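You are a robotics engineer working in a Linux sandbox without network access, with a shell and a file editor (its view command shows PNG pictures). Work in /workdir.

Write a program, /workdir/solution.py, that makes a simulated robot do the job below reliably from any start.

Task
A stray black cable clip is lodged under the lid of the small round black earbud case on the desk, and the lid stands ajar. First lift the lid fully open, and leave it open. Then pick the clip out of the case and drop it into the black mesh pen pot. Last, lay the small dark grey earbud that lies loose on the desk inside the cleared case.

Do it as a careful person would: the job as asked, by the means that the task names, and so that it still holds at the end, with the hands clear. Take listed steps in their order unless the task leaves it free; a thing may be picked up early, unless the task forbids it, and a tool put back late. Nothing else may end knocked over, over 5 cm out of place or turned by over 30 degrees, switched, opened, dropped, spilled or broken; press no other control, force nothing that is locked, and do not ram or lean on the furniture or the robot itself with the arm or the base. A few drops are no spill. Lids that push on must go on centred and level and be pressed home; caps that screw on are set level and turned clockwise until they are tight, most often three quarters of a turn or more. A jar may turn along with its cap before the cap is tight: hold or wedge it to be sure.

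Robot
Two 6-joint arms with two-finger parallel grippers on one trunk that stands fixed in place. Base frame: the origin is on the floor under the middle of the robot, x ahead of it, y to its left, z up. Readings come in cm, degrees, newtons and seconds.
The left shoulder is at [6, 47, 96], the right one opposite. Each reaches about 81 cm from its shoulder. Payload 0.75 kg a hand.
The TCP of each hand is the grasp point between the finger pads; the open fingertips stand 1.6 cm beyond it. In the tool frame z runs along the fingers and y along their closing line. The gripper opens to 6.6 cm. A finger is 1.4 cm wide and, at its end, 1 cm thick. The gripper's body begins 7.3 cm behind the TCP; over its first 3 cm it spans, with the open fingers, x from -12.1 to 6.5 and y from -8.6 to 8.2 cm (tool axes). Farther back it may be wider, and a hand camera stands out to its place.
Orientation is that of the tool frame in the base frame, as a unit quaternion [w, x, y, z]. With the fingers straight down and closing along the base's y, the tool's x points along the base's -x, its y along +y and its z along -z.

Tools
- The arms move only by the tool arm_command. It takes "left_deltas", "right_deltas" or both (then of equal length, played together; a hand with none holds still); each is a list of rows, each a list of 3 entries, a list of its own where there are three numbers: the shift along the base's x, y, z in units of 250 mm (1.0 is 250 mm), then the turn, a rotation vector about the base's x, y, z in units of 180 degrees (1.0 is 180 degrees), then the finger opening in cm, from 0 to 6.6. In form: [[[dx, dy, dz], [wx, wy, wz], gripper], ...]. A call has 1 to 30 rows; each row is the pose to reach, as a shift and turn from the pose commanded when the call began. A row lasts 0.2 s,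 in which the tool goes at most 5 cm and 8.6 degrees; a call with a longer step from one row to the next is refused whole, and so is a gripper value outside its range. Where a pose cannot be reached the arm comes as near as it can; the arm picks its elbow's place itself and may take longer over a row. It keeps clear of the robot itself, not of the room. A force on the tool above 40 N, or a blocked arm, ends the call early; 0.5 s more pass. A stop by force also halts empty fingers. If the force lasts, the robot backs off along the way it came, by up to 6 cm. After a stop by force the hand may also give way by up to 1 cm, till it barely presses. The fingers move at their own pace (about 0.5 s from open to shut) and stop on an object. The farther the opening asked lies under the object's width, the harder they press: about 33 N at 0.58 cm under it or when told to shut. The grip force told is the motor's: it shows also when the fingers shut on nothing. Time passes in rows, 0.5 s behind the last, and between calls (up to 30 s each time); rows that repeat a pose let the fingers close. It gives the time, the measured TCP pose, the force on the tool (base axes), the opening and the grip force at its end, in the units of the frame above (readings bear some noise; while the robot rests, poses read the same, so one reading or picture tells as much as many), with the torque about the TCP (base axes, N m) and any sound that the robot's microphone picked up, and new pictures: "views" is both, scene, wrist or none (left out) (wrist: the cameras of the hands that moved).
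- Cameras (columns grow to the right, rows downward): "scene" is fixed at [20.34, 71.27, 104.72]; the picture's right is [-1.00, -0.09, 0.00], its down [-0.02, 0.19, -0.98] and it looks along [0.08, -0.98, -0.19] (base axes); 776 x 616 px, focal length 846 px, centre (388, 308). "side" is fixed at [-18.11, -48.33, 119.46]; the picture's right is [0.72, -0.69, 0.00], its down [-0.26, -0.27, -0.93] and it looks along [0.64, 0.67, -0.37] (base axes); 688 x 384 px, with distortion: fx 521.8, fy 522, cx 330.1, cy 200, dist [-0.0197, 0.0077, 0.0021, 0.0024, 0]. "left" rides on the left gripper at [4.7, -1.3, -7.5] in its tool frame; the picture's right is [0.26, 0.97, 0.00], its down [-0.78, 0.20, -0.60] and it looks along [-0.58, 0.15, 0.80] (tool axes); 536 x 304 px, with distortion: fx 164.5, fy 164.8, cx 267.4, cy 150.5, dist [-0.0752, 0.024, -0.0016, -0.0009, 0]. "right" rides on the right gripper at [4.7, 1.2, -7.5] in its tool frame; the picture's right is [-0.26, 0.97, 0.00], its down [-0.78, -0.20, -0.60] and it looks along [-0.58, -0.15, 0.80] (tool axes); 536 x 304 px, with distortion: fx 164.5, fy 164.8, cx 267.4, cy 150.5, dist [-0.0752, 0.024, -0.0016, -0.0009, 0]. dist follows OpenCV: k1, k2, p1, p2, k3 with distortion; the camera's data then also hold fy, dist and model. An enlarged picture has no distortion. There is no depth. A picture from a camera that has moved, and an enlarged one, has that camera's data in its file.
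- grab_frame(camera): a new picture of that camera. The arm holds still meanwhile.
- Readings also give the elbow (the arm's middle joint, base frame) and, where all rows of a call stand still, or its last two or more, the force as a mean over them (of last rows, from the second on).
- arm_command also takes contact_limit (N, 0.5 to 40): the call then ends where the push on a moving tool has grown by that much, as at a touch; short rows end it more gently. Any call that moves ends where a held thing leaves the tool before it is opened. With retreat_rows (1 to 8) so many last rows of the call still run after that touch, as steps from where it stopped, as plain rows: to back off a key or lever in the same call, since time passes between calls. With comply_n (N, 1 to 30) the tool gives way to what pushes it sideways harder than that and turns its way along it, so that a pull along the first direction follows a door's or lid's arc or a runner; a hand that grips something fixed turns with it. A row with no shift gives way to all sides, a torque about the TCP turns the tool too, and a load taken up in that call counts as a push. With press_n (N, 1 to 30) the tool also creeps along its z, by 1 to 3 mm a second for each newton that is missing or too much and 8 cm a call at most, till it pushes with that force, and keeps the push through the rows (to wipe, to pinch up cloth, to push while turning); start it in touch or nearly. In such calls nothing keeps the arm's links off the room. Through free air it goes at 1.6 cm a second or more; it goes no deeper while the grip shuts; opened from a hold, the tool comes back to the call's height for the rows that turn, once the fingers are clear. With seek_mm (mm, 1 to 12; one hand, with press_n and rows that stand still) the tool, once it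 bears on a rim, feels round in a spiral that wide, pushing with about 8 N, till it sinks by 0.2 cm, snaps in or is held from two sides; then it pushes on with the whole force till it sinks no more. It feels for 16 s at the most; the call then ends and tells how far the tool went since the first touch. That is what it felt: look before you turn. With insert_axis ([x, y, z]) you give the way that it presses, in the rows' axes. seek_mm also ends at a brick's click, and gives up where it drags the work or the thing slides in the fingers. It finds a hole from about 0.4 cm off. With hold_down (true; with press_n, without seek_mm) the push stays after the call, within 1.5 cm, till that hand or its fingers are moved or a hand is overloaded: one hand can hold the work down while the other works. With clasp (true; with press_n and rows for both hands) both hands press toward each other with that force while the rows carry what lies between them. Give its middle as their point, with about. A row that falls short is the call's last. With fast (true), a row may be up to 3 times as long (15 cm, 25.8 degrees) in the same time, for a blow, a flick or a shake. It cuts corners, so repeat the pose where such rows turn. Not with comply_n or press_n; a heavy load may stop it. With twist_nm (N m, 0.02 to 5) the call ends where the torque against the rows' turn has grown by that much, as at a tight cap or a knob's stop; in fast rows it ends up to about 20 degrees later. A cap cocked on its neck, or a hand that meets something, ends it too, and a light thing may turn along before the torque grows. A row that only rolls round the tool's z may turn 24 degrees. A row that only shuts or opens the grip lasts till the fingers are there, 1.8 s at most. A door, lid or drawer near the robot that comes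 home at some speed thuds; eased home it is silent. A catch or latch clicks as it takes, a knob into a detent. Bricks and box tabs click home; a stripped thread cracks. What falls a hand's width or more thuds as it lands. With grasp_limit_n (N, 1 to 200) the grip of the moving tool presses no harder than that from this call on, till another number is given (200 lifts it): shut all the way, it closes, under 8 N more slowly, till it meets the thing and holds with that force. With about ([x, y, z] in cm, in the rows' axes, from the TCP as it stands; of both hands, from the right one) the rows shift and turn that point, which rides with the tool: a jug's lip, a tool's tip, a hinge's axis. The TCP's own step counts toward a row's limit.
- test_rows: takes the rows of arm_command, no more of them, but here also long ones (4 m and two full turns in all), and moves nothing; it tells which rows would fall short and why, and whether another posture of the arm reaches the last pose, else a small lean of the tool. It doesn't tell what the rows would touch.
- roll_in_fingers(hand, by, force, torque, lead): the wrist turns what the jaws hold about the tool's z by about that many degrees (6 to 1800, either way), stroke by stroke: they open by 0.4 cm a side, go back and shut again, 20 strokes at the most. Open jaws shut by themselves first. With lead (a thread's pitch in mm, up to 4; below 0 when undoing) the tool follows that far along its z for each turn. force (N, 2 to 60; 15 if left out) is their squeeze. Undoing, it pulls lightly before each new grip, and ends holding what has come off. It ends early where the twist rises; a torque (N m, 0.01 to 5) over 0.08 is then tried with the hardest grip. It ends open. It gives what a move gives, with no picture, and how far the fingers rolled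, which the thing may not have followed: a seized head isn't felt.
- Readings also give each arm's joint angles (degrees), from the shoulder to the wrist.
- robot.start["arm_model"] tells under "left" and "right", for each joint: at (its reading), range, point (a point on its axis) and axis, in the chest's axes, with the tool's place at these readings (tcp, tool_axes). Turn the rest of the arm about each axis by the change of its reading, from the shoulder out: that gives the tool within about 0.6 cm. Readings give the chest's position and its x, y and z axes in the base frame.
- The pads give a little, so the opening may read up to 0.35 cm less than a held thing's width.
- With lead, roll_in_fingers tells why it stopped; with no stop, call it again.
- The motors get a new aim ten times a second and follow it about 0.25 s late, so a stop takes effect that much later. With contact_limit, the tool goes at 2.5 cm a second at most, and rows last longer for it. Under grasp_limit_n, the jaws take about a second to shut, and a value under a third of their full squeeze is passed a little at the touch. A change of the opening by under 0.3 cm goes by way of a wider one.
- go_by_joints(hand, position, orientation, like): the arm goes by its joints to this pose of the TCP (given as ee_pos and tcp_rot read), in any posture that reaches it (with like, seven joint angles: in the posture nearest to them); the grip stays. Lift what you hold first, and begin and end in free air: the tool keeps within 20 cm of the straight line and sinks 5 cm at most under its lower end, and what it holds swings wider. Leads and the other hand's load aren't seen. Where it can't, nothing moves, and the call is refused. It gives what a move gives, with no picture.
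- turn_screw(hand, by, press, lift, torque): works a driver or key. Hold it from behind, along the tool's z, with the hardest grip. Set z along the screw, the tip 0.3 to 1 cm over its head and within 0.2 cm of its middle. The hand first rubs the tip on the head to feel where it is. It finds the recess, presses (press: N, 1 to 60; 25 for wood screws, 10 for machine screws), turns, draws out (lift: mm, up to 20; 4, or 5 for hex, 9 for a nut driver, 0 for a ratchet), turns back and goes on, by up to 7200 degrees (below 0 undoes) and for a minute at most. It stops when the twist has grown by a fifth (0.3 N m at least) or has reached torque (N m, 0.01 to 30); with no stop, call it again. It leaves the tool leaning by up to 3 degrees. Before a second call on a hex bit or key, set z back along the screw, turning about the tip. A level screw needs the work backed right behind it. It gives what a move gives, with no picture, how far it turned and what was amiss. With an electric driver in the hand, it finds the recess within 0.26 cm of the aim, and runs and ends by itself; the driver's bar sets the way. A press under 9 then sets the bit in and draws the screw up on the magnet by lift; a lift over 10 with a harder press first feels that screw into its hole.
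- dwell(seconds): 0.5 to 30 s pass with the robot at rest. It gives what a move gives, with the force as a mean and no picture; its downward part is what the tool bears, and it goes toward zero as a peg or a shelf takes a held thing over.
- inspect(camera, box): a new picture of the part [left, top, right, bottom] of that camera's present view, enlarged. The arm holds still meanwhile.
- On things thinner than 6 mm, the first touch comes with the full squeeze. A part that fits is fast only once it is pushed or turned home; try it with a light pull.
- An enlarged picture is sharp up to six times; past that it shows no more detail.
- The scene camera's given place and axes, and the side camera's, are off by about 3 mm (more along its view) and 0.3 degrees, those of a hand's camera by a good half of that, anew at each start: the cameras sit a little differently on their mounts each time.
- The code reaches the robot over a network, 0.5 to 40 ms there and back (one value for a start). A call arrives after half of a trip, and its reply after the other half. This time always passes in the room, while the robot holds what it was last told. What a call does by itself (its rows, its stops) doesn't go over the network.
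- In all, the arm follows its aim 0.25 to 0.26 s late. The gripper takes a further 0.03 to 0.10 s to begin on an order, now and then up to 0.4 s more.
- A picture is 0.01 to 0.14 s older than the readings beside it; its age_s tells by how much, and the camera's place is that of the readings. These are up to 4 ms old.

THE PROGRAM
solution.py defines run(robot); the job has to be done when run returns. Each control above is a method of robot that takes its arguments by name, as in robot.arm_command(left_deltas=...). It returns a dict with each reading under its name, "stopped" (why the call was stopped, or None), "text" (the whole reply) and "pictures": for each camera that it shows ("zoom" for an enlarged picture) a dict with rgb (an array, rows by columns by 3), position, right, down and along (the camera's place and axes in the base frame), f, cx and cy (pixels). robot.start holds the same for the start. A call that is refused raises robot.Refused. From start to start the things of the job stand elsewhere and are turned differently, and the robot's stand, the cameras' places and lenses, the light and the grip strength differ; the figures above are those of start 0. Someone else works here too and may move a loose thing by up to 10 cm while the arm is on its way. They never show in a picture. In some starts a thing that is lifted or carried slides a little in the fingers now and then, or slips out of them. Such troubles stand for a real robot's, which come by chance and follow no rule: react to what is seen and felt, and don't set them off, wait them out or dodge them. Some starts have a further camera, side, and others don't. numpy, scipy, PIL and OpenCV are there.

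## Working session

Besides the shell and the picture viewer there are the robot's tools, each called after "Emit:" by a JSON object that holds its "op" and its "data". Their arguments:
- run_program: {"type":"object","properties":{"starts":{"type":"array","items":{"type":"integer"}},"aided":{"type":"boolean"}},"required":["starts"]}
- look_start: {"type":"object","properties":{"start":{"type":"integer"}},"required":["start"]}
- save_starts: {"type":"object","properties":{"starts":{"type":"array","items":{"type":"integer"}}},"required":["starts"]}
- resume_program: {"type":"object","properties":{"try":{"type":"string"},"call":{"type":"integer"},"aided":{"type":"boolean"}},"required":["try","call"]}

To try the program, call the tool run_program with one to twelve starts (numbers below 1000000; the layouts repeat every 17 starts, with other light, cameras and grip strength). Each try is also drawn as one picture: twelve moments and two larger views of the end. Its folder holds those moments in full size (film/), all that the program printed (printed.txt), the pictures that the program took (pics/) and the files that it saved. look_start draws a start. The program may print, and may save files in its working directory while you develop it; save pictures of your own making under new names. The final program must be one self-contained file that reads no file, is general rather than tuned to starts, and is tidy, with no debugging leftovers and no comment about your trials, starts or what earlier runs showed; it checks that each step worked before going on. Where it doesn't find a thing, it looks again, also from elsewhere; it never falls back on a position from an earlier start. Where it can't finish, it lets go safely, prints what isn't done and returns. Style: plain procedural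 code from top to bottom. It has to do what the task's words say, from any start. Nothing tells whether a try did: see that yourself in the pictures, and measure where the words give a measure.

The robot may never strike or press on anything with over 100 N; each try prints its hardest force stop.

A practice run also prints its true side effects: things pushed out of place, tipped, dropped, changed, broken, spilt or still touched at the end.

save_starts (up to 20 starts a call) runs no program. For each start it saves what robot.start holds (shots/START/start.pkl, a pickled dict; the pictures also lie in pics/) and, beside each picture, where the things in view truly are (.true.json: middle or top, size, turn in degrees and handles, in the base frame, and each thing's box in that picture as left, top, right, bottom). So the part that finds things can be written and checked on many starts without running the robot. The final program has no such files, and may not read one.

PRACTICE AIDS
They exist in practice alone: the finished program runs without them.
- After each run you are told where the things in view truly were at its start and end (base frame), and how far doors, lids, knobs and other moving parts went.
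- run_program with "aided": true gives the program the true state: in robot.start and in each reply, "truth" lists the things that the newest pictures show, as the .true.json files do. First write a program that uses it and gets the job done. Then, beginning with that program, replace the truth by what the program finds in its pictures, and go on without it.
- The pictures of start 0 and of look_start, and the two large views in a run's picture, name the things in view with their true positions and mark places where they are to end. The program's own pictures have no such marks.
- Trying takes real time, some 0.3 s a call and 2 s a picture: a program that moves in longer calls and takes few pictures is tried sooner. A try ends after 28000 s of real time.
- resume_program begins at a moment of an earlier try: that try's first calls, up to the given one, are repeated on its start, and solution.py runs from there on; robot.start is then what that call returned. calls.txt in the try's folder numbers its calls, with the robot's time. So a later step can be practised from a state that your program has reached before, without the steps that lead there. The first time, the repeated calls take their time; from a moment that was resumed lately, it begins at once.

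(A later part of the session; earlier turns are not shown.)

```bash
cd /workdir && sed -n 400,760p solution.py
```

```text
def pixels(picture, points):
    """Where points in the camera's frame show in a picture."""
    flat = points[..., :2] / np.maximum(points[..., 2:], 0.5)
    if picture.get("dist") is not None:
        square = np.sum(flat ** 2, axis=-1, keepdims=True)
        flat = flat * (1 + picture["dist"][0] * square + picture["dist"][1] * square ** 2)
    return flat * [picture["f"], picture.get("fy") or picture["f"]] + [picture["cx"], picture["cy"]]


def woodness(colour):
    """How much warmer than grey a colour is: the desk is, the things and the fingers are not."""
    return (colour[..., 0] - colour[..., 2]) / (colour.sum(axis=-1) + 15)


def seen_fingers(opening, stations, belief):
    return [(part - job.lens - belief[MOUNT]) @ job.view for part in fingers(opening, stations)]


def unhidden(picture):
    """1 where the fingers leave a picture free, else 0."""
    free = np.ones(picture["rgb"].shape[:2], np.uint8)
    for stations in ((0, 4), (4, 6.1, 7)):
        for part in seen_fingers(job.opening, stations, job.belief):
            cv2.fillConvexPoly(free, cv2.convexHull(pixels(picture, part).astype(np.int32)), 0)
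    return (cv2.distanceTransform(free, cv2.DIST_L2, 3) > picture["f"] / 100).astype(np.float32)


def photograph(points=None, margin=0.0):
    """A picture from the hand: all of its view, or enlarged round these points in its frame."""
    if points is None:
        picture = dict(job.robot.grab_frame(camera=job.hand)["pictures"][job.hand])
    else:
        spots, size = pixels(job.optics, points), np.array(job.optics["rgb"].shape[1::-1])
        half = np.ptp(spots, axis=0) / 2 + margin * job.optics["f"] / points[:, 2].mean()
        half = size * np.clip(max(half / size), 1 / 12, 1 / 2)
        middle = np.clip((spots.min(axis=0) + spots.max(axis=0)) / 2, half, size - half)
        box = np.r_[middle - half, middle + half].round().astype(int).tolist()
        picture = dict(job.robot.inspect(camera=job.hand, box=box)["pictures"]["zoom"])
    lens, view = camera_read(picture)
    axes = view @ job.view.T
    angles = inverse((lens - axes @ job.lens, axes), job.angles)
    picture["angles"] = job.angles if angles is None else angles
    picture["colour"] = cv2.GaussianBlur(picture["rgb"].astype(np.float32), (0, 0), 0.8)
    picture["free"] = unhidden(picture)

    moved = np.abs(picture["angles"] - job.seen_at).sum()
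    drift = np.r_[[(0.2 * DEG) ** 2] * 6, [0.08 ** 2] * 3, np.zeros(len(job.belief) - 9)]
    job.spread, job.seen_at = job.spread + np.diag(drift * (moved + 0.03)), picture["angles"]
    return picture


def sample(image, spots, outside=0.0):
    spots = spots.astype(np.float32)
    return cv2.remap(image, spots, None, cv2.INTER_LINEAR, borderMode=cv2.BORDER_CONSTANT, borderValue=outside)


def outline(picture, parts, count):
    """Points on the silhouette of convex parts in the camera's frame.

    Gives for each the indices of the two corners that it lies between, its share of the way from
    one to the other, its pixel and the outward normal there.
    """
    hulls, first = [], 0
    for part in parts:
        spots = pixels(picture, part)
        corners = cv2.convexHull(spots.astype(np.float32), returnPoints=False)[:, 0]
        sides = np.roll(spots[corners], -1, axis=0) - spots[corners]
        lengths = np.linalg.norm(sides, axis=1) + 1e-9
        hulls.append((corners + first, spots[corners], sides, lengths, sides[:, ::-1] * [1, -1] / lengths[:, None]))
        first += len(part)
    found = []
    for corners, spots, sides, lengths, normals in hulls:
        ends, along = np.cumsum(lengths), (np.arange(count) + 0.5) / count * lengths.sum()
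        side = np.searchsorted(ends, along)
        share = 1 - (ends[side] - along) / lengths[side]
        at = spots[side] + share[:, None] * sides[side]
        keep = np.ones(count, bool)
        for other in hulls:
            if other[0] is not corners:
                keep &= np.sum((at[:, None] - other[1]) * other[4], axis=2).max(axis=1) > 0
        pairs = np.c_[corners[side], np.roll(corners, -1)[side]]
        found.append([values[keep] for values in (pairs, share, at, normals[side])])
    return [np.concatenate(values) for values in zip(*found)]


def variants(name, coarse):
    """The (yaw, tilt) that a thing may have, each with a small handicap for being unexpected."""
    yaw, tilt = where(name)[3:5]
    if name == "pot":
        return [(0, 0, 0)]
    if name == "case":
        turns = (0, -45, 45) if coarse else range(-180, 180, 15)
        return [(yaw + by * DEG, lid, 0.06 * (by != 0) + 0.0003 * abs(by) + 0.05 * (lid != tilt))
                for by in turns for lid in {tilt, 25 * DEG, 50 * DEG, 75 * DEG, LID_OPEN}]
    return [(yaw + by * DEG, roll * DEG, 0.05 * np.sin(by * DEG) * (name in job.known))
            for by in range(0, 180, 45 if coarse else 15) for roll in ((0, 90) if name == "clip" else (0,))]


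def matches(name, picture, centres, span, step, shapes):
    """Try a thing's outline on a grid round each centre; gives (score, thing), the best first."""
    lens, view = camera(picture["angles"], job.belief)
    shifts = block((-span, span), (-span, span), (0, 0), gap=step)[::2]
    wood, light = woodness(picture["colour"]), picture["colour"].sum(axis=2)
    glare = np.clip(light / np.percentile(light[wood >= np.percentile(wood, 70)], 80) - 1.3, -1, 0.25)
    wood = np.where(picture["free"] > 0, np.maximum(wood, glare), np.nan).astype(np.float32)
    found = []
    for centre in centres:
        middle = (centre + (0.4 if name in SIZE else 3) * UP - lens) @ view
        spots = pixels(picture, middle + shifts @ view)
        if middle[2] < 5 or not sample(picture["free"], spots[None]).any():
            continue
        moves, best = (spots - pixels(picture, middle))[:, None], (-np.inf, None)
        for yaw, tilt, handicap in shapes:
            thing = np.r_[centre, yaw, tilt, 0]
            _, _, at, normals = outline(picture, [(part - lens) @ view for part in solids(name, thing)], 32)
            reach = normals * max(1.5, 0.8 * step * picture["f"] / middle[2])
            contrast = sample(wood, at + moves + reach, np.nan) - sample(wood, at + moves - reach, np.nan)
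            scores = np.nansum(np.clip(contrast / 0.12, -0.5, 1) - 0.35, axis=1) / 32 - handicap
            if scores.max() > best[0]:
                best = scores.max(), thing + np.r_[shifts[scores.argmax()], 0, 0, 0]
        found.append(best)
    return sorted(found, key=lambda match: -match[0])


def edges(picture, at, normals, reach):
    """The step from grey to wood along each normal: its pixel, and whether there is a sharp one."""
    steps, window = np.arange(-reach - 4, reach + 5), np.arange(-3, 4)
    spots = at[:, None] + steps[:, None] * normals[:, None]
    colour = sum(sample(picture["colour"], spots + k * normals[:, None, ::-1] * [1, -1]) for k in (-1, 0, 1)) / 3
    middles = np.arange(4, len(steps) - 4)
    rises = woodness(colour)[:, middles[:, None] + window] @ (np.sign(window) / 3)
    rises *= sample(picture["free"], spots)[:, middles[:, None] + window].min(axis=2) > 0.99
    best = np.argmax(rises * (1 - 0.3 * (steps[middles] / reach) ** 2), axis=1)
    rays = np.arange(len(at))
    warmth = colour[rays[:, None], middles[best][:, None] + window] @ [1, 0, -1]
    share = np.clip((warmth - warmth[:, :1]) / np.maximum(warmth[:, -1:] - warmth[:, :1], 1), 0, 1)
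    return at + (steps[middles[best]] + 3.5 - share.sum(axis=1))[:, None] * normals, rises[rays, best] > 0.04


def slopes(function, belief, indices):
    """How a function of the belief changes with these entries of it."""
    value = function(belief)
    slope = np.zeros((len(value), len(belief)))
    for index in indices:
        slope[:, index] = (function(belief + 1e-4 * (np.arange(len(belief)) == index)) - value) / 1e-4
    return slope


def weigh(gaps, indices, weights, start, mean, spread):
    """The belief that best suits both these gaps and a prior: (belief, its spread, the misfit)."""
    trust, belief = np.linalg.inv(spread), start
    for _ in range(3):
        slope = slopes(gaps, belief, indices)
        information = trust + slope.T @ (weights[:, None] * slope)
        belief = belief - np.linalg.solve(information, slope.T @ (weights * gaps(belief)) + trust @ (belief - mean))
    misfit = weights @ gaps(belief) ** 2 + (belief - mean) @ trust @ (belief - mean)
    return belief, np.linalg.inv(information), misfit


def fit(picture, shape, indices, mean, spread, reaches, count=60, rough=0.025):
    """Fit the parts that shape(belief) gives, with their swell, to the picture's edges."""
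    result = SimpleNamespace(belief=mean, quality=0.0)
    for reach in reaches:
        parts, _ = shape(result.belief)
        pairs, share, at, normals = outline(picture, parts, count)
        scale = np.vstack(parts)[pairs[:, 0], 2] / picture["f"]
        spots, sharp = edges(picture, at, normals, int(np.clip(reach / scale.mean(), 3, 60)))
        if sharp.sum() < 10:
            return SimpleNamespace(quality=0.0)

        def gaps(belief):
            parts, swell = shape(belief)
            ends = np.vstack(parts)[pairs]
            model = pixels(picture, ends[:, 0] + share[:, None] * (ends[:, 1] - ends[:, 0]))
            return np.sum((model - spots) * normals, axis=1) * scale + swell

        noise = np.hypot(rough, 0.5 * scale)
        weights = sharp / (2 * noise) ** 2 / (1 + (gaps(result.belief) / np.maximum(noise, reach / 3)) ** 2)
        result.belief, result.spread, result.misfit = weigh(gaps, indices, weights, result.belief, mean, spread)
    shown = sample(picture["free"], at[None])[0] > 0.99
    result.quality = np.sum(sharp & (np.abs(gaps(result.belief)) < 2.5 * noise)) / max(shown.sum(), 0.5 * len(at))
    result.gaps, result.weights = gaps, weights
    return result


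def loosened(name, doubt):
    """The spread with what was known of a thing forgotten."""
    spread, slot = job.spread.copy(), SLOT[name]
    spread[slot, :], spread[:, slot] = 0, 0
    spread[slot, slot] = np.diag(doubt ** 2)
    return spread


def in_view(name, thing, share=0.4):
    """The thing's points that the camera can see, in its frame; none unless a part shows by this share."""
    (lens, view), free = camera(job.angles, job.belief), unhidden(job.optics)
    parts = [(part - lens) @ view for part in solids(name, thing)]
    shown = [(part[:, 2] > 3) & (sample(free, pixels(job.optics, part)[None])[0] > 0.99) for part in parts]
    return np.vstack(parts)[np.concatenate(shown) & (max(map(np.mean, shown)) >= share)]


def measure(name, guess):
    """Look closely for a thing near a guess. If it is there, update the belief and say so."""
    slot, points, (span, step, rough, quality_in_place, quality_anew) = SLOT[name], in_view(name, guess), FITTING[name]
    if len(points) == 0:
        return False
    picture = photograph(points, 1.2 + 1.5 * (name == "case"))
    found = matches(name, picture, [guess[:3]], span, step, variants(name, False))
    if not found:
        return False

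    def shape(belief):
        lens, view = camera(picture["angles"], belief)
        return [(part - lens) @ view for part in solids(name, belief[slot])], belief[slot][5]

    indices, reaches, results = np.r_[:MOUNT.stop, slot], np.array([3, 2, 1.2, 0.7, 0.5, 0.5]) * step, []
    for thing, first in ((found[0][1], 0), (guess, 2)):
        mean = job.belief.copy()
        mean[slot] = thing
        results.append(fit(picture, shape, indices, mean, loosened(name, UNKNOWN), reaches[first:], rough=rough))
    result = max(results, key=lambda result: result.quality)
    if result.quality < quality_in_place or result.misfit > 60:
        return False
    belief, spread, misfit = weigh(result.gaps, indices, result.weights, result.belief, job.belief, job.spread)
    stayed = name in job.known and misfit < result.misfit + 25
    if not stayed and result.quality < quality_anew:
        return name == "pot" and name in job.known and not shifted(name, result.belief[slot], 0.8)
    job.belief, job.spread = (belief, spread) if stayed else (result.belief, result.spread)
    job.known.add(name)
    return True


def measure_fingers():
    """Find how the camera sits on its mount from where it sees the fingertips."""
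    picture = photograph(np.vstack(seen_fingers(job.opening, (0, 2), job.belief)), 0.6)
    picture["free"][:] = 0
    for part in seen_fingers(job.opening, (0, 0.2), job.belief):
        tip = pixels(picture, part.mean(axis=0)).astype(int).tolist()
        cv2.circle(picture["free"], tip, int(picture["f"] / 8), 1, -1)
    result = fit(picture, lambda belief: (seen_fingers(job.opening, (0, 2.5), belief), 0), np.r_[MOUNT],
                 job.belief, job.spread, (0.5, 0.4, 0.25, 0.15, 0.1, 0.1), 100)
    if result.quality > 0.45:
        job.belief, job.spread = result.belief, result.spread
    return result.quality > 0.45


def search(names):
    """Search all that the hand's camera sees of the desk; gives the names still missing."""
    picture = photograph()
    centres = block((job.front + 2, job.front + SHELF_SETBACK - 2), (-26, 42), (DESK, DESK), gap=6)[::2]
    missing = []
    for name in names:
        found = matches(name, picture, centres, 3, 0.3 if name in SIZE else 0.6, variants(name, True))
        guesses = []
        for score, thing in found:
            taken = guesses + [where(other) for other in job.known - {name, "clip"}]
            if score > 0.05 and all(np.linalg.norm(thing[:2] - other[:2]) > 2 for other in taken):
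                guesses.append(thing)
        if not any(measure(name, guess) for guess in guesses[:4]):
            missing.append(name)
    return missing


def look(name):
    """Check on a thing from where the hand is: where it was last, or else anywhere in view."""
    return measure(name, where(name)) or not search([name])


def look_at(target, distance, yaw=-15, pitch=10, lowest=0):
    """Point the fingers at a place from this far off, as nearly in this direction as is possible."""
    ways = [(abs(y - yaw) / 30 + abs(p - pitch) / 15, aim(y * DEG, p * DEG))
            for y, p in product(range(-90, 91, 15), range(-10, 71, 10))]
    best = choose([(cost, [backed((target, axes), distance)], job.grip) for cost, axes in ways], room=3)
    return best is not None and travel(best[1][0], lowest)


def look_down(lens):
    """Hold the camera at this place so that it sees straight down."""
    ways = [aim(yaw * DEG, pitch * DEG) for yaw, pitch in product(range(-180, 180, 20), range(-68, 0, 10))]
    best = choose([(np.linalg.norm(turn_of(axes @ DOWNWARD)) / 2, [(lens - axes @ job.lens, axes)], job.grip)
                   for axes in ways], room=3)
    return best is not None and travel(best[1][0])


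def find(*names):
    """Search the desk from one place after another, aslant and then from above. Says whether all were found."""
    last = where(names[0])[:2] if where(names[0])[2] else np.array([40, 8])
    places = sorted(SEARCH_PLACES, key=lambda place: np.linalg.norm(place - last))
    missing = search(names)
    for from_above, (x, y) in product((False, True), places):
        if not missing:
            break
        place = np.array([x, y, DESK])
        if look_down(place + 27 * UP) if from_above else look_at(place, 25, lowest=14):
            missing = search(missing)
    return not missing


def need(*names):
    if not find(*names):
        raise RuntimeError("could not find the " + " or the ".join(names))


def bareness(picture, spot, radius):
    """The share of a round place on the desk that a picture shows as bare wood."""
    lens, view = camera(picture["angles"], job.belief) if "angles" in picture else camera_read(picture)
    points = (spot + lathe([(share * radius, 0.3) for share in (0.3, 0.7, 1)]) - lens) @ view
    colour = sample(cv2.blur(picture["rgb"].astype(np.float32), (3, 3)), pixels(picture, points)[None])[0]
    return np.mean((woodness(colour) > 0.09) & (colour[:, 0] > 40) & (points[:, 2] > 3))


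def pot_stayed():
    """Whether no camera sees bare desk where the pen pot stood. Else it is found anew, lest it be knocked over."""
    if "pot" not in job.known:
        return True
    pot, fixed = where("pot"), [name for name in ("scene", "side") if name in job.robot.start["pictures"]]
    pictures = [photograph()] + [job.robot.grab_frame(camera=name)["pictures"][name] for name in fixed]
    bare = max(bareness(picture, pot[:3], 2.2) for picture in pictures)
    if bare < job.too_bare:
        return True
    job.known.remove("pot")
    need("pot")
    if not shifted("pot", pot, 1.5):
        job.too_bare = bare + 0.1
    return False


def measure_desk():
    """Find the desk's front edge, and with it how much room there is before the shelf."""
    if not look_at(np.array([26, 25, DESK]), 24, -15, 0):
        return
    picture = photograph()
    lens, view = camera(picture["angles"], job.belief)
    x, y = np.meshgrid(np.arange(*DESK_FRONT, 0.25), np.arange(14, 36))
    wood = woodness(sample(picture["colour"], pixels(picture, (np.dstack([x, y, 0 * x + DESK]) - lens) @ view), np.nan))
    rises = np.median(np.nan_to_num(wood[:, 4:] - wood[:, :-4]), axis=0)
    if rises.max() > 0.05:
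        job.front = x[0, rises.argmax() + 2]


def survey():
    """Find the things, and learn the arm's errors by looking at them from several sides."""
    need("pot", "case", "earbud")
    for name, *way in (("pot", 26, -15, 10), ("case", 24, -60, 30), ("case", 12, -45, 0), ("case", 18, 30, 30),
                       ("case", 13, 0, 40)):
        if look_at(where(name)[:3], *way):
            if not look(name):
                need(name)
            for other in sorted(job.known - {name}):
                measure(other, where(other))
            measure_fingers()
    measure_desk()


def spot_in(holder, name):
    """Look for a small thing on the floor of the case or the pot, which is smooth but for what lies on it."""
    (radius, bottom, mouth), (width, length, height) = HOLLOW[holder], SIZE[name]
    middle, (lens, view) = where(holder)[:3], camera(job.angles, job.belief)
    picture = photograph((middle + lathe([(radius, bottom)]) - lens) @ view, 1)
```

```bash
cd /workdir && sed -n 760,1094p solution.py
```

```text
    picture = photograph((middle + lathe([(radius, bottom)]) - lens) @ view, 1)
    x, y = np.meshgrid(*[np.linspace(-3.6, 3.6, 181)] * 2)
    points = middle + np.dstack([x, y, 0 * x + bottom])
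    entries = points + (lens - points) * (mouth - bottom) / (lens[2] - DESK - bottom) - middle
    spots = pixels(picture, (points - lens) @ view)
    floor = np.maximum(np.hypot(x, y), np.hypot(entries[..., 0], entries[..., 1])) < radius
    floor &= sample(picture["free"], spots) > 0.99
    if floor.sum() < 3000:
        return False
    light = cv2.GaussianBlur(sample(picture["colour"], spots).mean(axis=2), (0, 0), 1)
    slope = (np.gradient(light, 0.04, axis=1) + 1j * np.gradient(light, 0.04, axis=0)) / (np.median(light[floor]) + 8)
    steep = floor * np.maximum(np.abs(slope) - 2.5 * np.percentile(np.abs(slope[floor]), 30), 0)
    yaw = np.angle(np.sum(steep ** 2 * np.exp(2j * np.angle(slope)))) / 2
    across, along = x * np.cos(yaw) + y * np.sin(yaw), y * np.cos(yaw) - x * np.sin(yaw)
    footprint = 1.0 * (np.abs(across) < width / 2 + 0.3) * (np.abs(along) < length / 2 + 0.3)
    response = cv2.filter2D(np.minimum(steep, 1), -1, footprint / footprint.sum(), borderType=cv2.BORDER_CONSTANT)
    best = np.unravel_index(response.argmax(), response.shape)
    if response[best] < 0.15:
        return False
    near = np.hypot(x - x[best], y - y[best]) < length / 2 + 0.5
    top = np.average(points[near], axis=0, weights=steep[near] ** 2)
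    top += (lens - top) * height / (lens[2] - top[2])
    job.belief[SLOT[name]] = top[0], top[1], DESK + bottom, yaw, 0, 0
    job.spread = loosened(name, UNKNOWN)
    return True


def check_case():
    """Look into the case from in front of it."""
    for _ in range(3):
        case = where("case")
        if not (look_at(case[:3] + UP, 10, case[3] / DEG - 15, 10) and look("case")):
            need("case")
        elif not shifted("case", case, 2):
            return
    raise RuntimeError("there is no good view into the case")


def shifted(name, before, limit):
    return np.linalg.norm(where(name)[:2] - before[:2]) > limit


def still_there(name):
    """Look at a thing once more; say whether it is where it was."""
    before, case = where(name), where("case")
    if name in SIZE and before[2] > DESK + 0.4:
        seen = look("case") and not shifted("case", case, 0.6) and spot_in("case", name)
    else:
        seen = look(name)
    turned = abs(np.sin(where(name)[3] - before[3])) > 0.3 and name != "pot"
    return seen and not turned and not shifted(name, before, 0.8)


# ---------------------------------------------------------------- the lid

def lid_arc(yaw, pitch, angles):
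    """Poses with the leading corner of the shut fingers under the lid at these angles of it."""
    case = where("case")
    axes, under = aim(case[3] + yaw, pitch), [-HINGE[0] - 2.3 * np.cos(yaw), -2.3 * np.sin(yaw), 0]
    points = [case[:3] + turn(case[3] * UP) @ (HINGE + turn([0, angle, 0]) @ under) for angle in angles]
    return [(point + FINGER[0, 2] * axes[:, 0], axes) for point in points]


def lid_path(yaw, pitch, shares):
    """Poses over and in front of the lid's gap, and then along its arc to a little past fully open."""
    first = max(where("case")[4] - 11 * DEG, 12 * DEG)
    arc = lid_arc(yaw, pitch, first + (LID_OPEN + 15 * DEG - first) * np.r_[0, shares])
    front = arc[0][0] - 2.6 * turn((where("case")[3] + yaw) * UP)[:, 0]
    return [(front + 4.5 * UP, arc[0][1]), (front + UP, arc[0][1]), (front, arc[0][1])] + arc


def push_lid():
    """Slip the shut fingers under the lid and lead it open."""
    best = choose([((yaw / 20) ** 2 + (54 - pitch) / 10, lid_path(yaw * DEG, pitch * DEG, (0.25, 0.5, 0.75, 1)), 0,
                    yaw * DEG, pitch * DEG) for yaw, pitch in product(range(-60, 61, 10), (54, 48, 42))],
                  touching=("lid", "case", "rim"))
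    if best is None:
        raise RuntimeError("there is no room to reach under the lid")
    set_grip(0)
    if not (travel(best[1][0]) and still_there("case")):
        job.missed.append(best[1][-1])
        return
    path = lid_path(*best[3:], eased(12))
    if move(path[1]) and move(path[2], 0.5) and move(path[3], 0.7):
        job.belief[SLOT["case"]][4] = LID_OPEN
        for part in (path[4:-5], path[-5:]):
            route = trace(job.angles, part)
            if route is None or not follow(route):
                break
    move(backed(pose_now(), 5), 1)
    set_grip(6.6)


def open_lid():
    """Push the lid until it is seen to stand fully open."""
    for _ in range(6):
        if where("case")[4] > LID_OPEN - 2.5 * DEG:
            return
        push_lid()
        check_case()
    raise RuntimeError("the lid would not stay open")


# ---------------------------------------------------------------- picking and placing

def grip_pose(place, yaw, pitch, side, opening):
    """The pose whose fingertips all but touch the support round a small thing at this place."""
    axes = aim(yaw, pitch, side)
    tip = place - 0.5 * np.clip(pitch / (35 * DEG), -1, 1) * axes[:, 0]
    tip[2] = place[2] + 0.08 - (np.vstack(fingers(opening, [0])) @ axes.T)[:, 2].min()
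    return tip, axes


def choose_grip(place, ways):
    """Of (cost, yaw, pitch, side, opening), the best way for the fingers to come down to a place."""
    touching = ("desk", "case") if place[2] > DESK + 0.4 else ("desk",)
    options = []
    for cost, *way in ways:
        pose = grip_pose(place, *way)
        cost += abs(turn_of(pose[1] @ DOWNWARD)[2]) / 3
        options.append((cost, [backed(pose, back) for back in (7, 3.5, 1.5, 0)], way[3], way))
    return choose(options, touching, 1.2)


def plan_pick(name):
    """The best grip on a small thing: upright, and square to its longer sides, as far as there is room."""
    thing, ways = where(name), []
    points = solids(name, thing)[0]
    for by in range(0, 360, 15):
        yaw = thing[3] + by * DEG
        width = np.ptp(points @ aim(yaw, 0)[:, 1])
        cost = 2 * abs(np.sin(2 * by * DEG)) + 2 * (width - SIZE[name][0])
        ways += [(cost + (pitch / 25) ** 2 + abs(side) / 5, yaw, pitch * DEG, side * DEG, width + 1.25)
                 for pitch, side in product(range(-48, 49, 8), (0, -7, 7))]
    return choose_grip(thing[:3], ways)


def come_down(target, unmoved):
    """Approach the pose that target() gives along the fingers, checking twice on the way."""
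    planned = target()
    if (travel(backed(target(), 7)) and unmoved() and move(backed(target(), 3.5), 1) and unmoved()
            and all(move(backed(target(), back), 0.5) for back in (1.8, 0.9, 0.35, 0))):
        return True
    job.missed.append(planned)
    return False


def withdraw():
    if pose_now()[0][2] < DESK + 4:
        move(backed(pose_now(), 3.5), 0.7)


def holding():
    return job.grip == 0 and job.opening > 0.3


def pick(name):
    """Take a small thing and lift it. Says whether the fingers hold it."""
    best = plan_pick(name)
    if best is None:
        raise RuntimeError("there is no room to grip the " + name)
    yaw, job.pitch, side, opening = best[3]
    skew, job.taken_from = yaw - where(name)[3], where(name)[:3]
    set_grip(opening)

    def target():
        thing = where(name)
        return grip_pose(thing[:3], yaw + np.arcsin(np.sin(2 * (thing[3] + skew - yaw))) / 2, job.pitch, side, opening)

    if come_down(target, lambda: still_there(name)):
        set_grip(0, 15)
        if not 0.3 < job.opening < opening - 0.8:
            set_grip(opening)
    withdraw()
    return holding()


def lay(place, unmoved):
    """Set what the fingers hold down at place(), the way up that it lay, and let go."""
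    opening = job.opening + 0.9
    best = choose_grip(place(), [((by / 10) ** 2, yaw * DEG, job.pitch + by * DEG, 0, opening)
                                 for yaw, by in product(range(-180, 180, 15), (0, -8, 8, -16, 16, -24, 24))])
    if best is None:
        raise RuntimeError("there is no room to set down what is held")
    lift = (0.05 + 0.8 * abs(np.sin(best[3][1] - job.pitch))) * UP
    if come_down(lambda: grip_pose(place() + lift, *best[3]), lambda: holding() and unmoved()) and holding():
        set_grip(opening)
    withdraw()


def drop_in_pot():
    """Carry the clip into the pot's mouth and let go. Says whether it was let go there."""
    pot = where("pot")
    if not (look_at(pot[:3] + POT_HEIGHT * UP, 10, -30, 10) and holding()):
        return False
    if not look("pot"):
        need("pot")
    if shifted("pot", pot, 2):
        return False
    opening, inward = job.opening + 1, (job.shoulder - pot[:3]) * [1, 1, 0]

    def target(yaw, pitch, depth, near):
        mouth = where("pot")[:3] + (POT_HEIGHT - depth) * UP + near * inward / np.linalg.norm(inward)
        return mouth, aim(yaw * DEG, pitch * DEG)

    best = choose([(abs(way[0] + 30) / 60 + way[1] / 25 + (2 - way[2]) + 1.5 * way[3],
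                    [backed(target(*way), back) for back in (6, 3, 0)], opening, way)
                   for way in product(range(-90, 91, 15), range(0, 81, 10), (2, 0.5, -1), (0, 1.3))], ("pot",), 1.2)
    if best is None:
        raise RuntimeError("the pen pot is out of reach")
    if not (travel(best[1][0]) and holding() and still_there("pot")):
        job.missed.append(best[1][-1])
        return False
    let_go = move(backed(target(*best[3]), 2), 1) and move(target(*best[3]), 0.7) and holding()
    if let_go:
        set_grip(opening)
    move(backed(target(*best[3]), 8))
    return let_go and still_there("pot")


def locate(name):
    """Find a small thing that is not in the fingers: in the open case, or else on the desk."""
    set_grip(6.6)
    check_case()
    job.known.discard(name)
    if where("case")[4] > 60 * DEG and spot_in("case", name):
        return True
    job.belief[SLOT[name]][2] = DESK
    return find(name)


# ---------------------------------------------------------------- the job

def barred():
    """Whether the earbud will be much harder to reach once the lid is open."""
    case, costs = where("case"), []
    for state in (np.r_[case[:3] + turn(case[3] * UP)[:, 0], case[3], LID_OPEN, 0], case):
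        job.belief[SLOT["case"]] = state
        costs.append((plan_pick("earbud") or [HOPELESS])[0])
    return costs[0] > max(7, costs[1] + 2)


def bare_spot():
    """A bare place on the desk beside the case."""
    case = where("case")
    look_at(case[:3], 18, case[3] / DEG - 15)
    picture, options = photograph(), []
    for distance, angle in product((8.5, 11), range(-150, 151, 20)):
        spot = case[:3] + distance * turn((case[3] + angle * DEG) * UP)[:, 0]
        crowding = 11 - np.linalg.norm(spot - where("pot")[:3])
        if abs(angle) > 60 and spot[0] > job.front + 6 and crowding < 0:
            options.append((np.linalg.norm(spot - where("earbud")[:3]) - 100 * bareness(picture, spot, 3), *spot))
    if not options:
        raise RuntimeError("there is no bare place beside the case")
    return np.array(min(options)[1:])


def make_way():
    """Lay the earbud aside first if the open lid would bar the way to it."""
    for _ in range(5):
        if not barred():
            return
        spot = bare_spot()
        if pick("earbud"):
            for _ in range(3):
                if holding():
                    lay(lambda: spot, lambda: True)
            job.belief[SLOT["earbud"]][:2] = spot[:2]
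        if holding() or not locate("earbud"):
            raise RuntimeError("the earbud could not be laid aside")


def seen_in_pot():
    """Look down into the pen pot for the clip."""
    set_grip(6.6)
    return any(look_down(where("pot")[:3] + (POT_HEIGHT + height) * UP) and look("pot") and spot_in("pot", "clip")
               for height in (14, 19))


def remove_clip():
    """Take the clip from wherever it lies until it is in the pen pot."""
    taken = let_go = False
    for _ in range(20):
        if holding():
            taken, let_go = True, drop_in_pot()
        elif taken and seen_in_pot():
            return
        elif locate("clip"):
            pick("clip")
        elif let_go:
            return
        else:
            raise RuntimeError("could not find the clip")
    raise RuntimeError("the clip could not be brought into the pen pot")


def stow_earbud():
    """Take the earbud from wherever it lies until it is seen near the middle of the case."""
    for _ in range(10):
        if holding() or pick("earbud"):
            lay(lambda: np.r_[where("case")[:2], CASE_FLOOR], lambda: still_there("case"))
        if not holding():
            if not locate("earbud"):
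                raise RuntimeError("could not find the earbud")
            if where("earbud")[2] > DESK + 0.4 and not shifted("earbud", where("case"), 1.2):
                return
    raise RuntimeError("the earbud could not be laid in the case")


def retire():
    """Put back whatever is still held, and take the hand up and clear."""
    if holding():
        with suppress(RuntimeError):
            lay(lambda: job.taken_from, lambda: True)
    if holding():
        set_grip(job.opening + 1)
    move(raised(pose_now(), 18))


def run(robot):
    job.robot, job.front, job.too_bare = robot, 25, 0.65
    undone = ["open the lid", "drop the clip into the pen pot", "lay the earbud in the case",
              "see that the lid is still open"]
    take_arm("left")
    try:
        park("right")
        survey()
        make_way()
        for step in (open_lid, remove_clip, stow_earbud, open_lid):
            step()
            undone.pop(0)
    except (RuntimeError, ValueError, robot.Refused) as trouble:
        print(f"Stopped: {trouble}. Not done: {'; '.join(undone)}.")
    with suppress(ValueError, robot.Refused):
        retire()
```

```bash
cd /workdir && for d in runs/021_start*; do echo "$d printed: [$(cat $d/printed.txt)] calls: $(wc -l < $d/calls.txt)"; done; echo; grep -h -i -c "thud\|stopped\|left the tool" runs/021_start*/calls.txt; head -5 runs/021_start415/calls.txt | cut -c1-250
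```

```text
runs/021_start408 printed: [] calls: 149
runs/021_start410 printed: [] calls: 155
runs/021_start412 printed: [] calls: 209
runs/021_start413 printed: [] calls: 159
runs/021_start415 printed: [] calls: 224
runs/021_start416 printed: [] calls: 156
runs/021_start418 printed: [] calls: 173
runs/021_start420 printed: [] calls: 163
runs/021_start422 printed: [] calls: 196
runs/021_start424 printed: [] calls: 157

0
0
0
0
0
0
0
0
0
0
1 1.1 s dwell
2 2.1 s dwell
3 5.7 s arm_command
4 5.7 s grab_frame
5 6.0 s inspect
```

View /workdir/runs/021_start415/film.png

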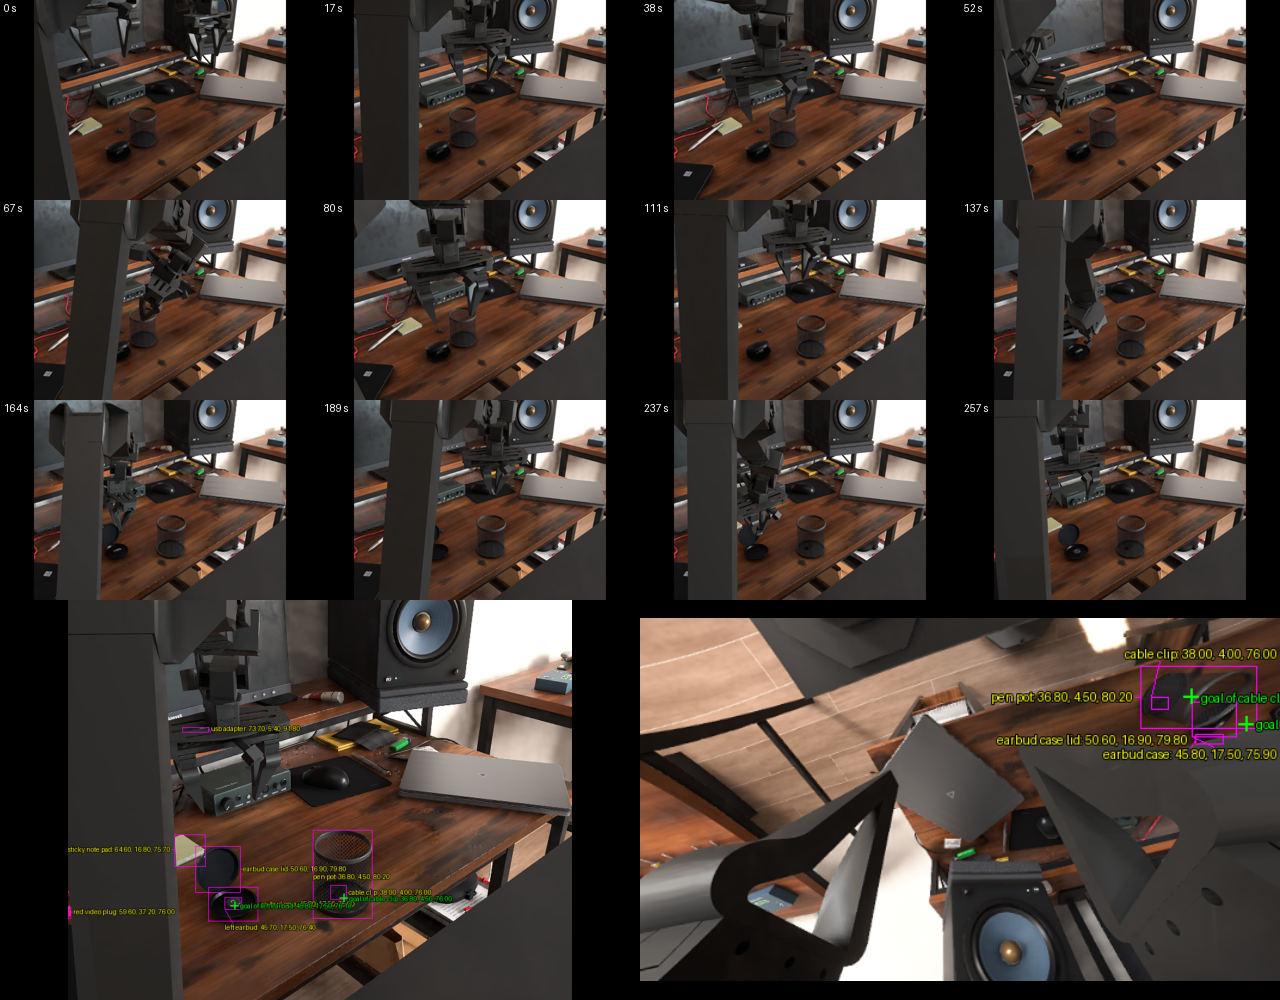

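View /workdir/runs/021_start408/film.png

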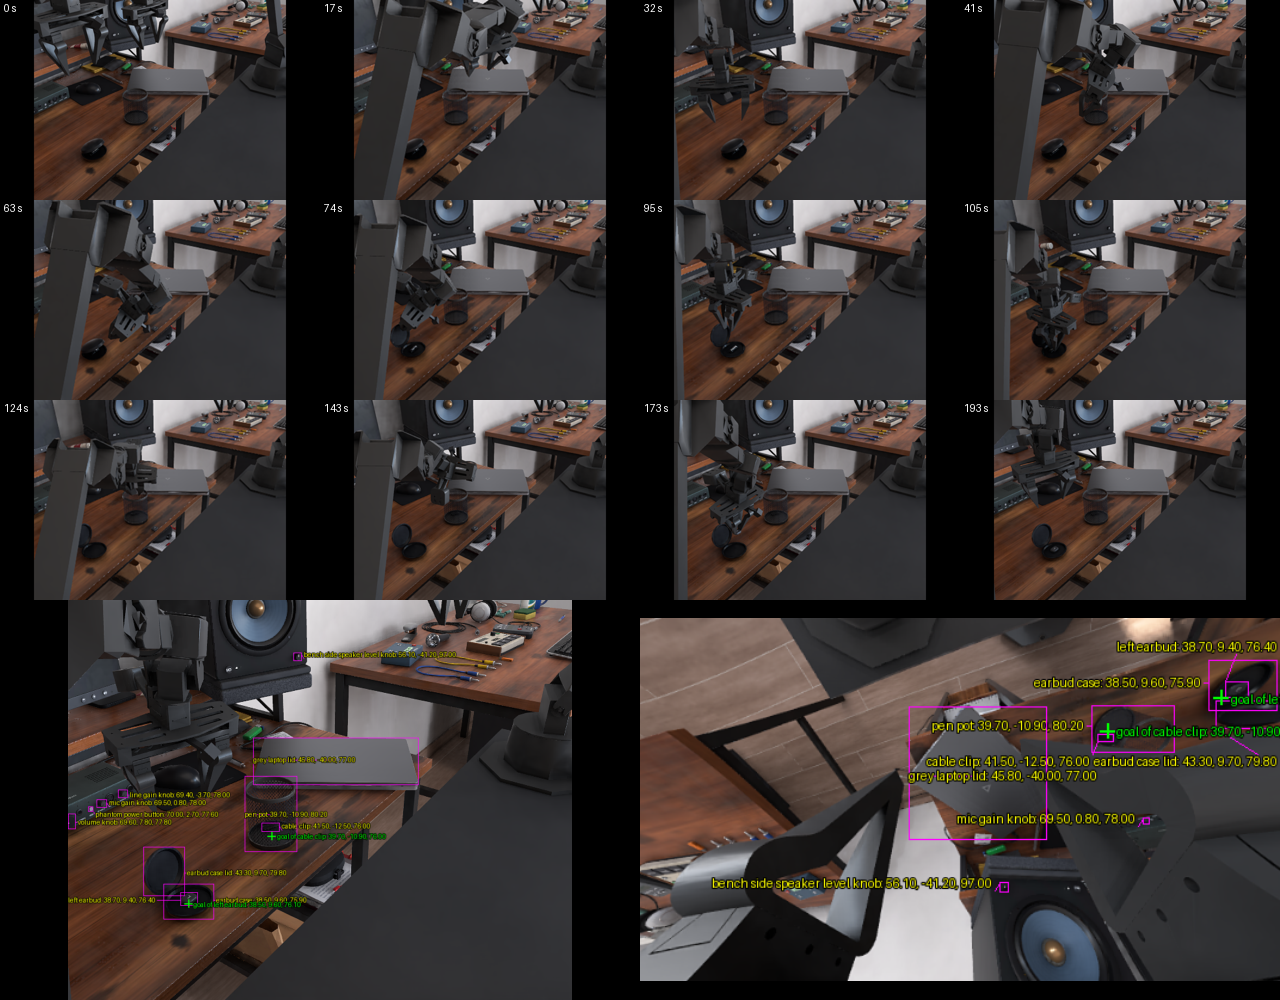

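View /workdir/runs/021_start412/film.png

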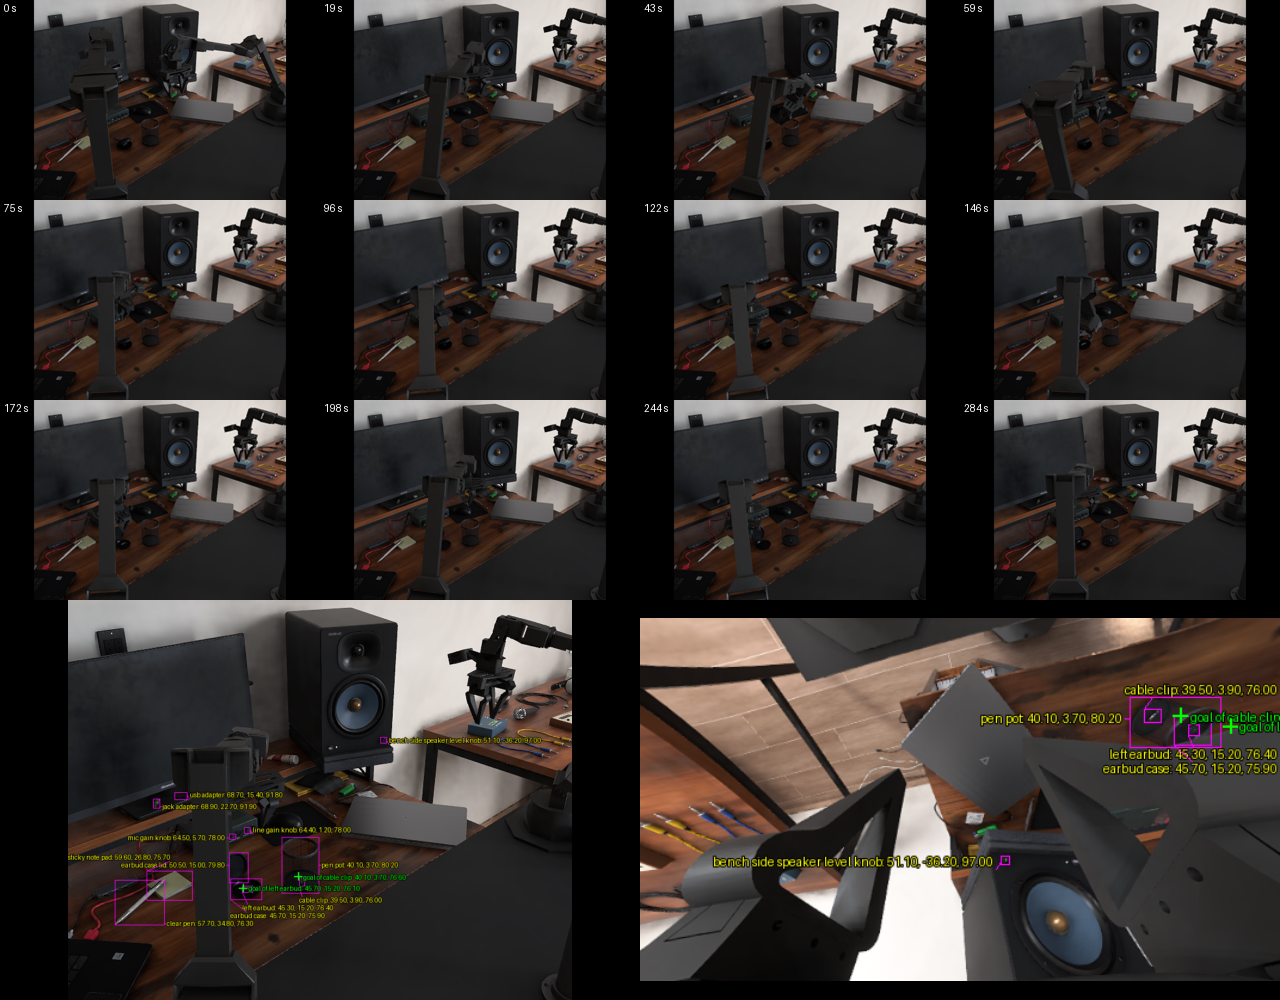

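View /workdir/runs/021_start422/film.png

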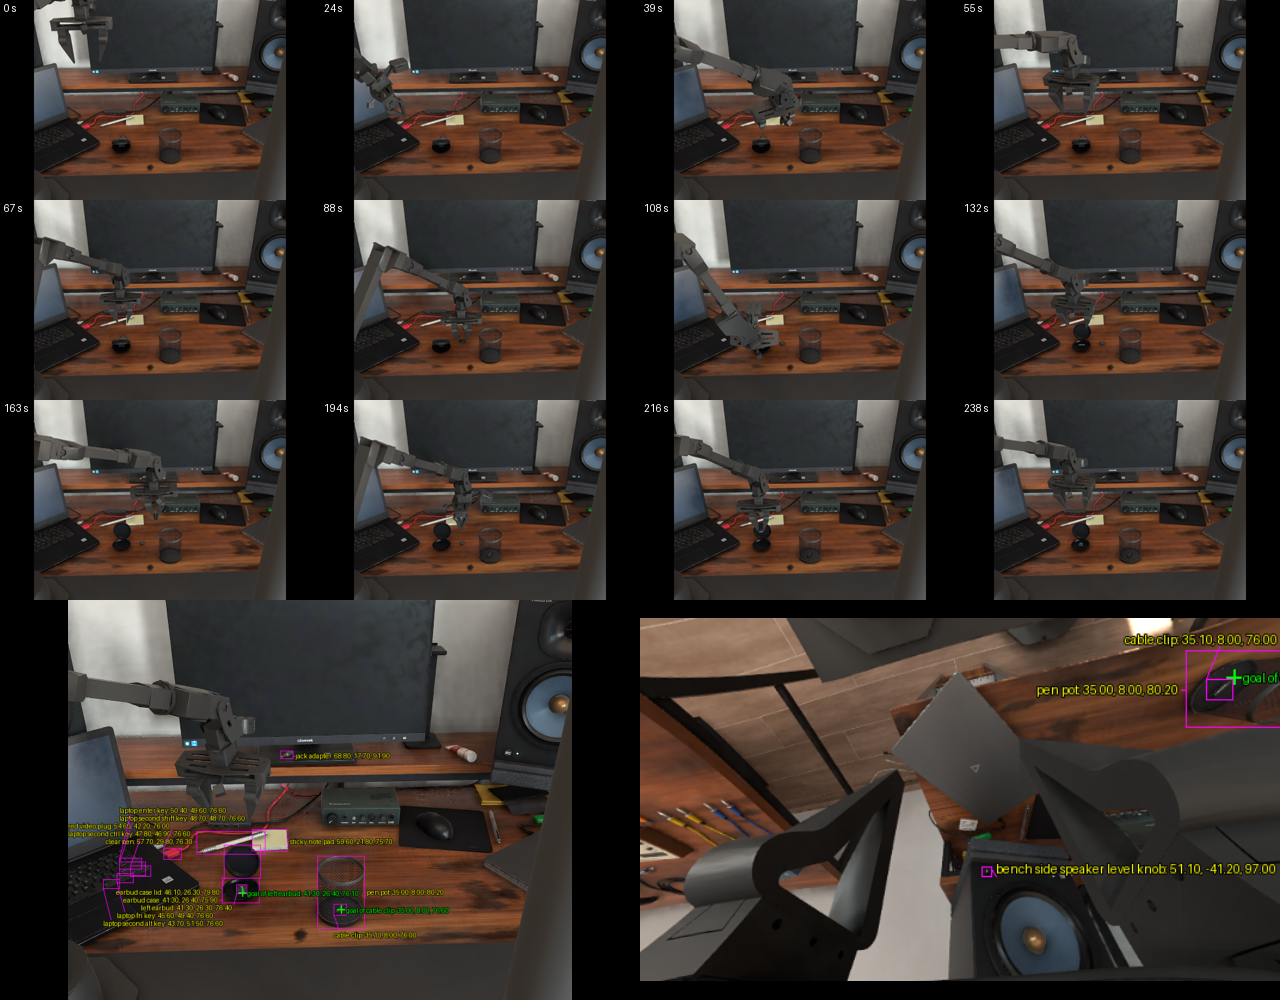

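```bash
cd /workdir && awk '$2>=70 && $2<=115' runs/021_start415/calls.txt | tr '\n' ';' ; echo; ls runs/021_start415/pics | grep png | tr '\n' ' '; echo; cat mont.py | head -30; ls runs/021_start415 runs/021_start415/film
```

```text
77 72.0 s arm_command;78 72.1 s grab_frame;79 72.1 s grab_frame;80 72.2 s grab_frame;81 72.2 s inspect;82 72.8 s inspect;83 73.2 s inspect;84 79.9 s arm_command;85 79.9 s grab_frame;86 80.0 s grab_frame;87 80.0 s grab_frame;88 80.0 s grab_frame;89 85.7 s arm_command;90 85.7 s grab_frame;91 85.7 s grab_frame;92 85.8 s grab_frame;93 85.9 s grab_frame;94 87.7 s arm_command;95 94.4 s arm_command;96 96.3 s arm_command;97 96.4 s grab_frame;98 96.4 s grab_frame;99 96.5 s grab_frame;100 96.5 s grab_frame;101 96.7 s inspect;102 97.1 s inspect;103 97.2 s inspect;104 104.2 s arm_command;105 106.9 s arm_command;106 106.9 s grab_frame;107 107.1 s inspect;108 107.4 s inspect;109 107.8 s inspect;110 108.2 s inspect;111 110.6 s arm_command;112 110.6 s grab_frame;113 110.8 s inspect;114 112.5 s arm_command;
000_left.png 000_right.png 000_scene.png 000_side.png 005_left.png 006_zoom.png 007_zoom.png 008_zoom.png 009_zoom.png 011_zoom.png 012_zoom.png 015_left.png 016_scene.png 017_side.png 018_left.png 019_zoom.png 020_zoom.png 021_zoom.png 022_zoom.png 025_left.png 026_scene.png 027_side.png 028_left.png 029_zoom.png 030_zoom.png 031_zoom.png 032_zoom.png 035_left.png 036_scene.png 037_side.png 038_left.png 039_zoom.png 040_zoom.png 041_zoom.png 042_zoom.png 045_left.png 046_scene.png 047_side.png 048_left.png 049_zoom.png 052_left.png 053_scene.png 054_side.png 055_zoom.png 056_zoom.png 057_zoom.png 058_zoom.png 061_left.png 062_scene.png 063_side.png 064_zoom.png 065_zoom.png 066_zoom.png 067_zoom.png 070_left.png 071_scene.png 072_side.png 073_zoom.png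 074_zoom.png 075_zoom.png 076_zoom.png 080_left.png 081_scene.png 082_side.png 083_zoom.png 084_zoom.png 085_zoom.png 086_zoom.png 089_left.png 090_scene.png 091_side.png 092_zoom.png 093_zoom.png 094_zoom.png 097_left.png 098_scene.png 099_side.png 100_left.png 103_left.png 104_scene.png 105_side.png 106_left.png 111_left.png 112_scene.png 113_side.png 114_left.png 115_zoom.png 116_zoom.png 117_zoom.png 121_left.png 122_zoom.png 123_zoom.png 124_zoom.png 125_zoom.png 128_left.png 129_zoom.png 132_left.png 133_scene.png 134_side.png 135_zoom.png 136_left.png 137_zoom.png 142_left.png 143_scene.png 144_side.png 145_zoom.png 157_left.png 158_scene.png 159_side.png 160_zoom.png 163_left.png 164_scene.png 165_side.png 166_zoom.png 167_zoom.png 172_left.png 173_scene.png 174_side.png 175_zoom.png 176_zoom.png 178_zoom.png 179_zoom.png 190_left.png 191_scene.png 192_side.png 193_zoom.png 195_left.png 196_scene.png 197_side.png 198_zoom.png 203_zoom.png 207_left.png 208_scene.png 209_side.png 210_zoom.png 211_zoom.png 215_left.png 216_scene.png 217_side.png 218_zoom.png 220_zoom.png 229_left.png 230_scene.png 231_side.png 232_zoom.png 234_zoom.png 244_left.png 245_scene.png 246_side.png 247_zoom.png 248_zoom.png 
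import sys
from PIL import Image,ImageDraw
import numpy as np
def mont(files,out,cols=2,gamma=1.0,scale=1.0):
    ims=[Image.open(f).convert('RGB') if isinstance(f,str) else Image.fromarray(f) for f in files]
    if scale!=1: ims=[i.resize((int(i.width*scale),int(i.height*scale)),Image.LANCZOS) for i in ims]
    rows=[ims[i:i+cols] for i in range(0,len(ims),cols)]
    W=max(sum(i.width for i in r) for r in rows);H=sum(max(i.height for i in r) for r in rows)
    M=Image.new('RGB',(W,H));y=0;k=0
    for r in rows:
        x=0
        for i in r:
            if gamma!=1: i=Image.fromarray((255*(np.asarray(i)/255.)**gamma).astype('uint8'))
            M.paste(i,(x,y))
            if isinstance(files[k],str): ImageDraw.Draw(M).text((x+3,y+3),'/'.join(files[k].split('/')[-3::2]),fill=(255,255,0))
            x+=i.width;k+=1
        y+=max(i.height for i in r)
    M.save(out)
if __name__=='__main__':
    mont(sys.argv[5:],sys.argv[1],int(sys.argv[2]),float(sys.argv[3]),float(sys.argv[4]))
runs/021_start415:
calls.txt
film
film.png
pics
printed.txt
solution.py

runs/021_start415/film:
00_0s.png
01_17s.png
02_38s.png
03_52s.png
04_67s.png
05_80s.png
06_111s.png
07_137s.png
08_164s.png
09_189s.png
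10_237s.png
11_257s.png
```

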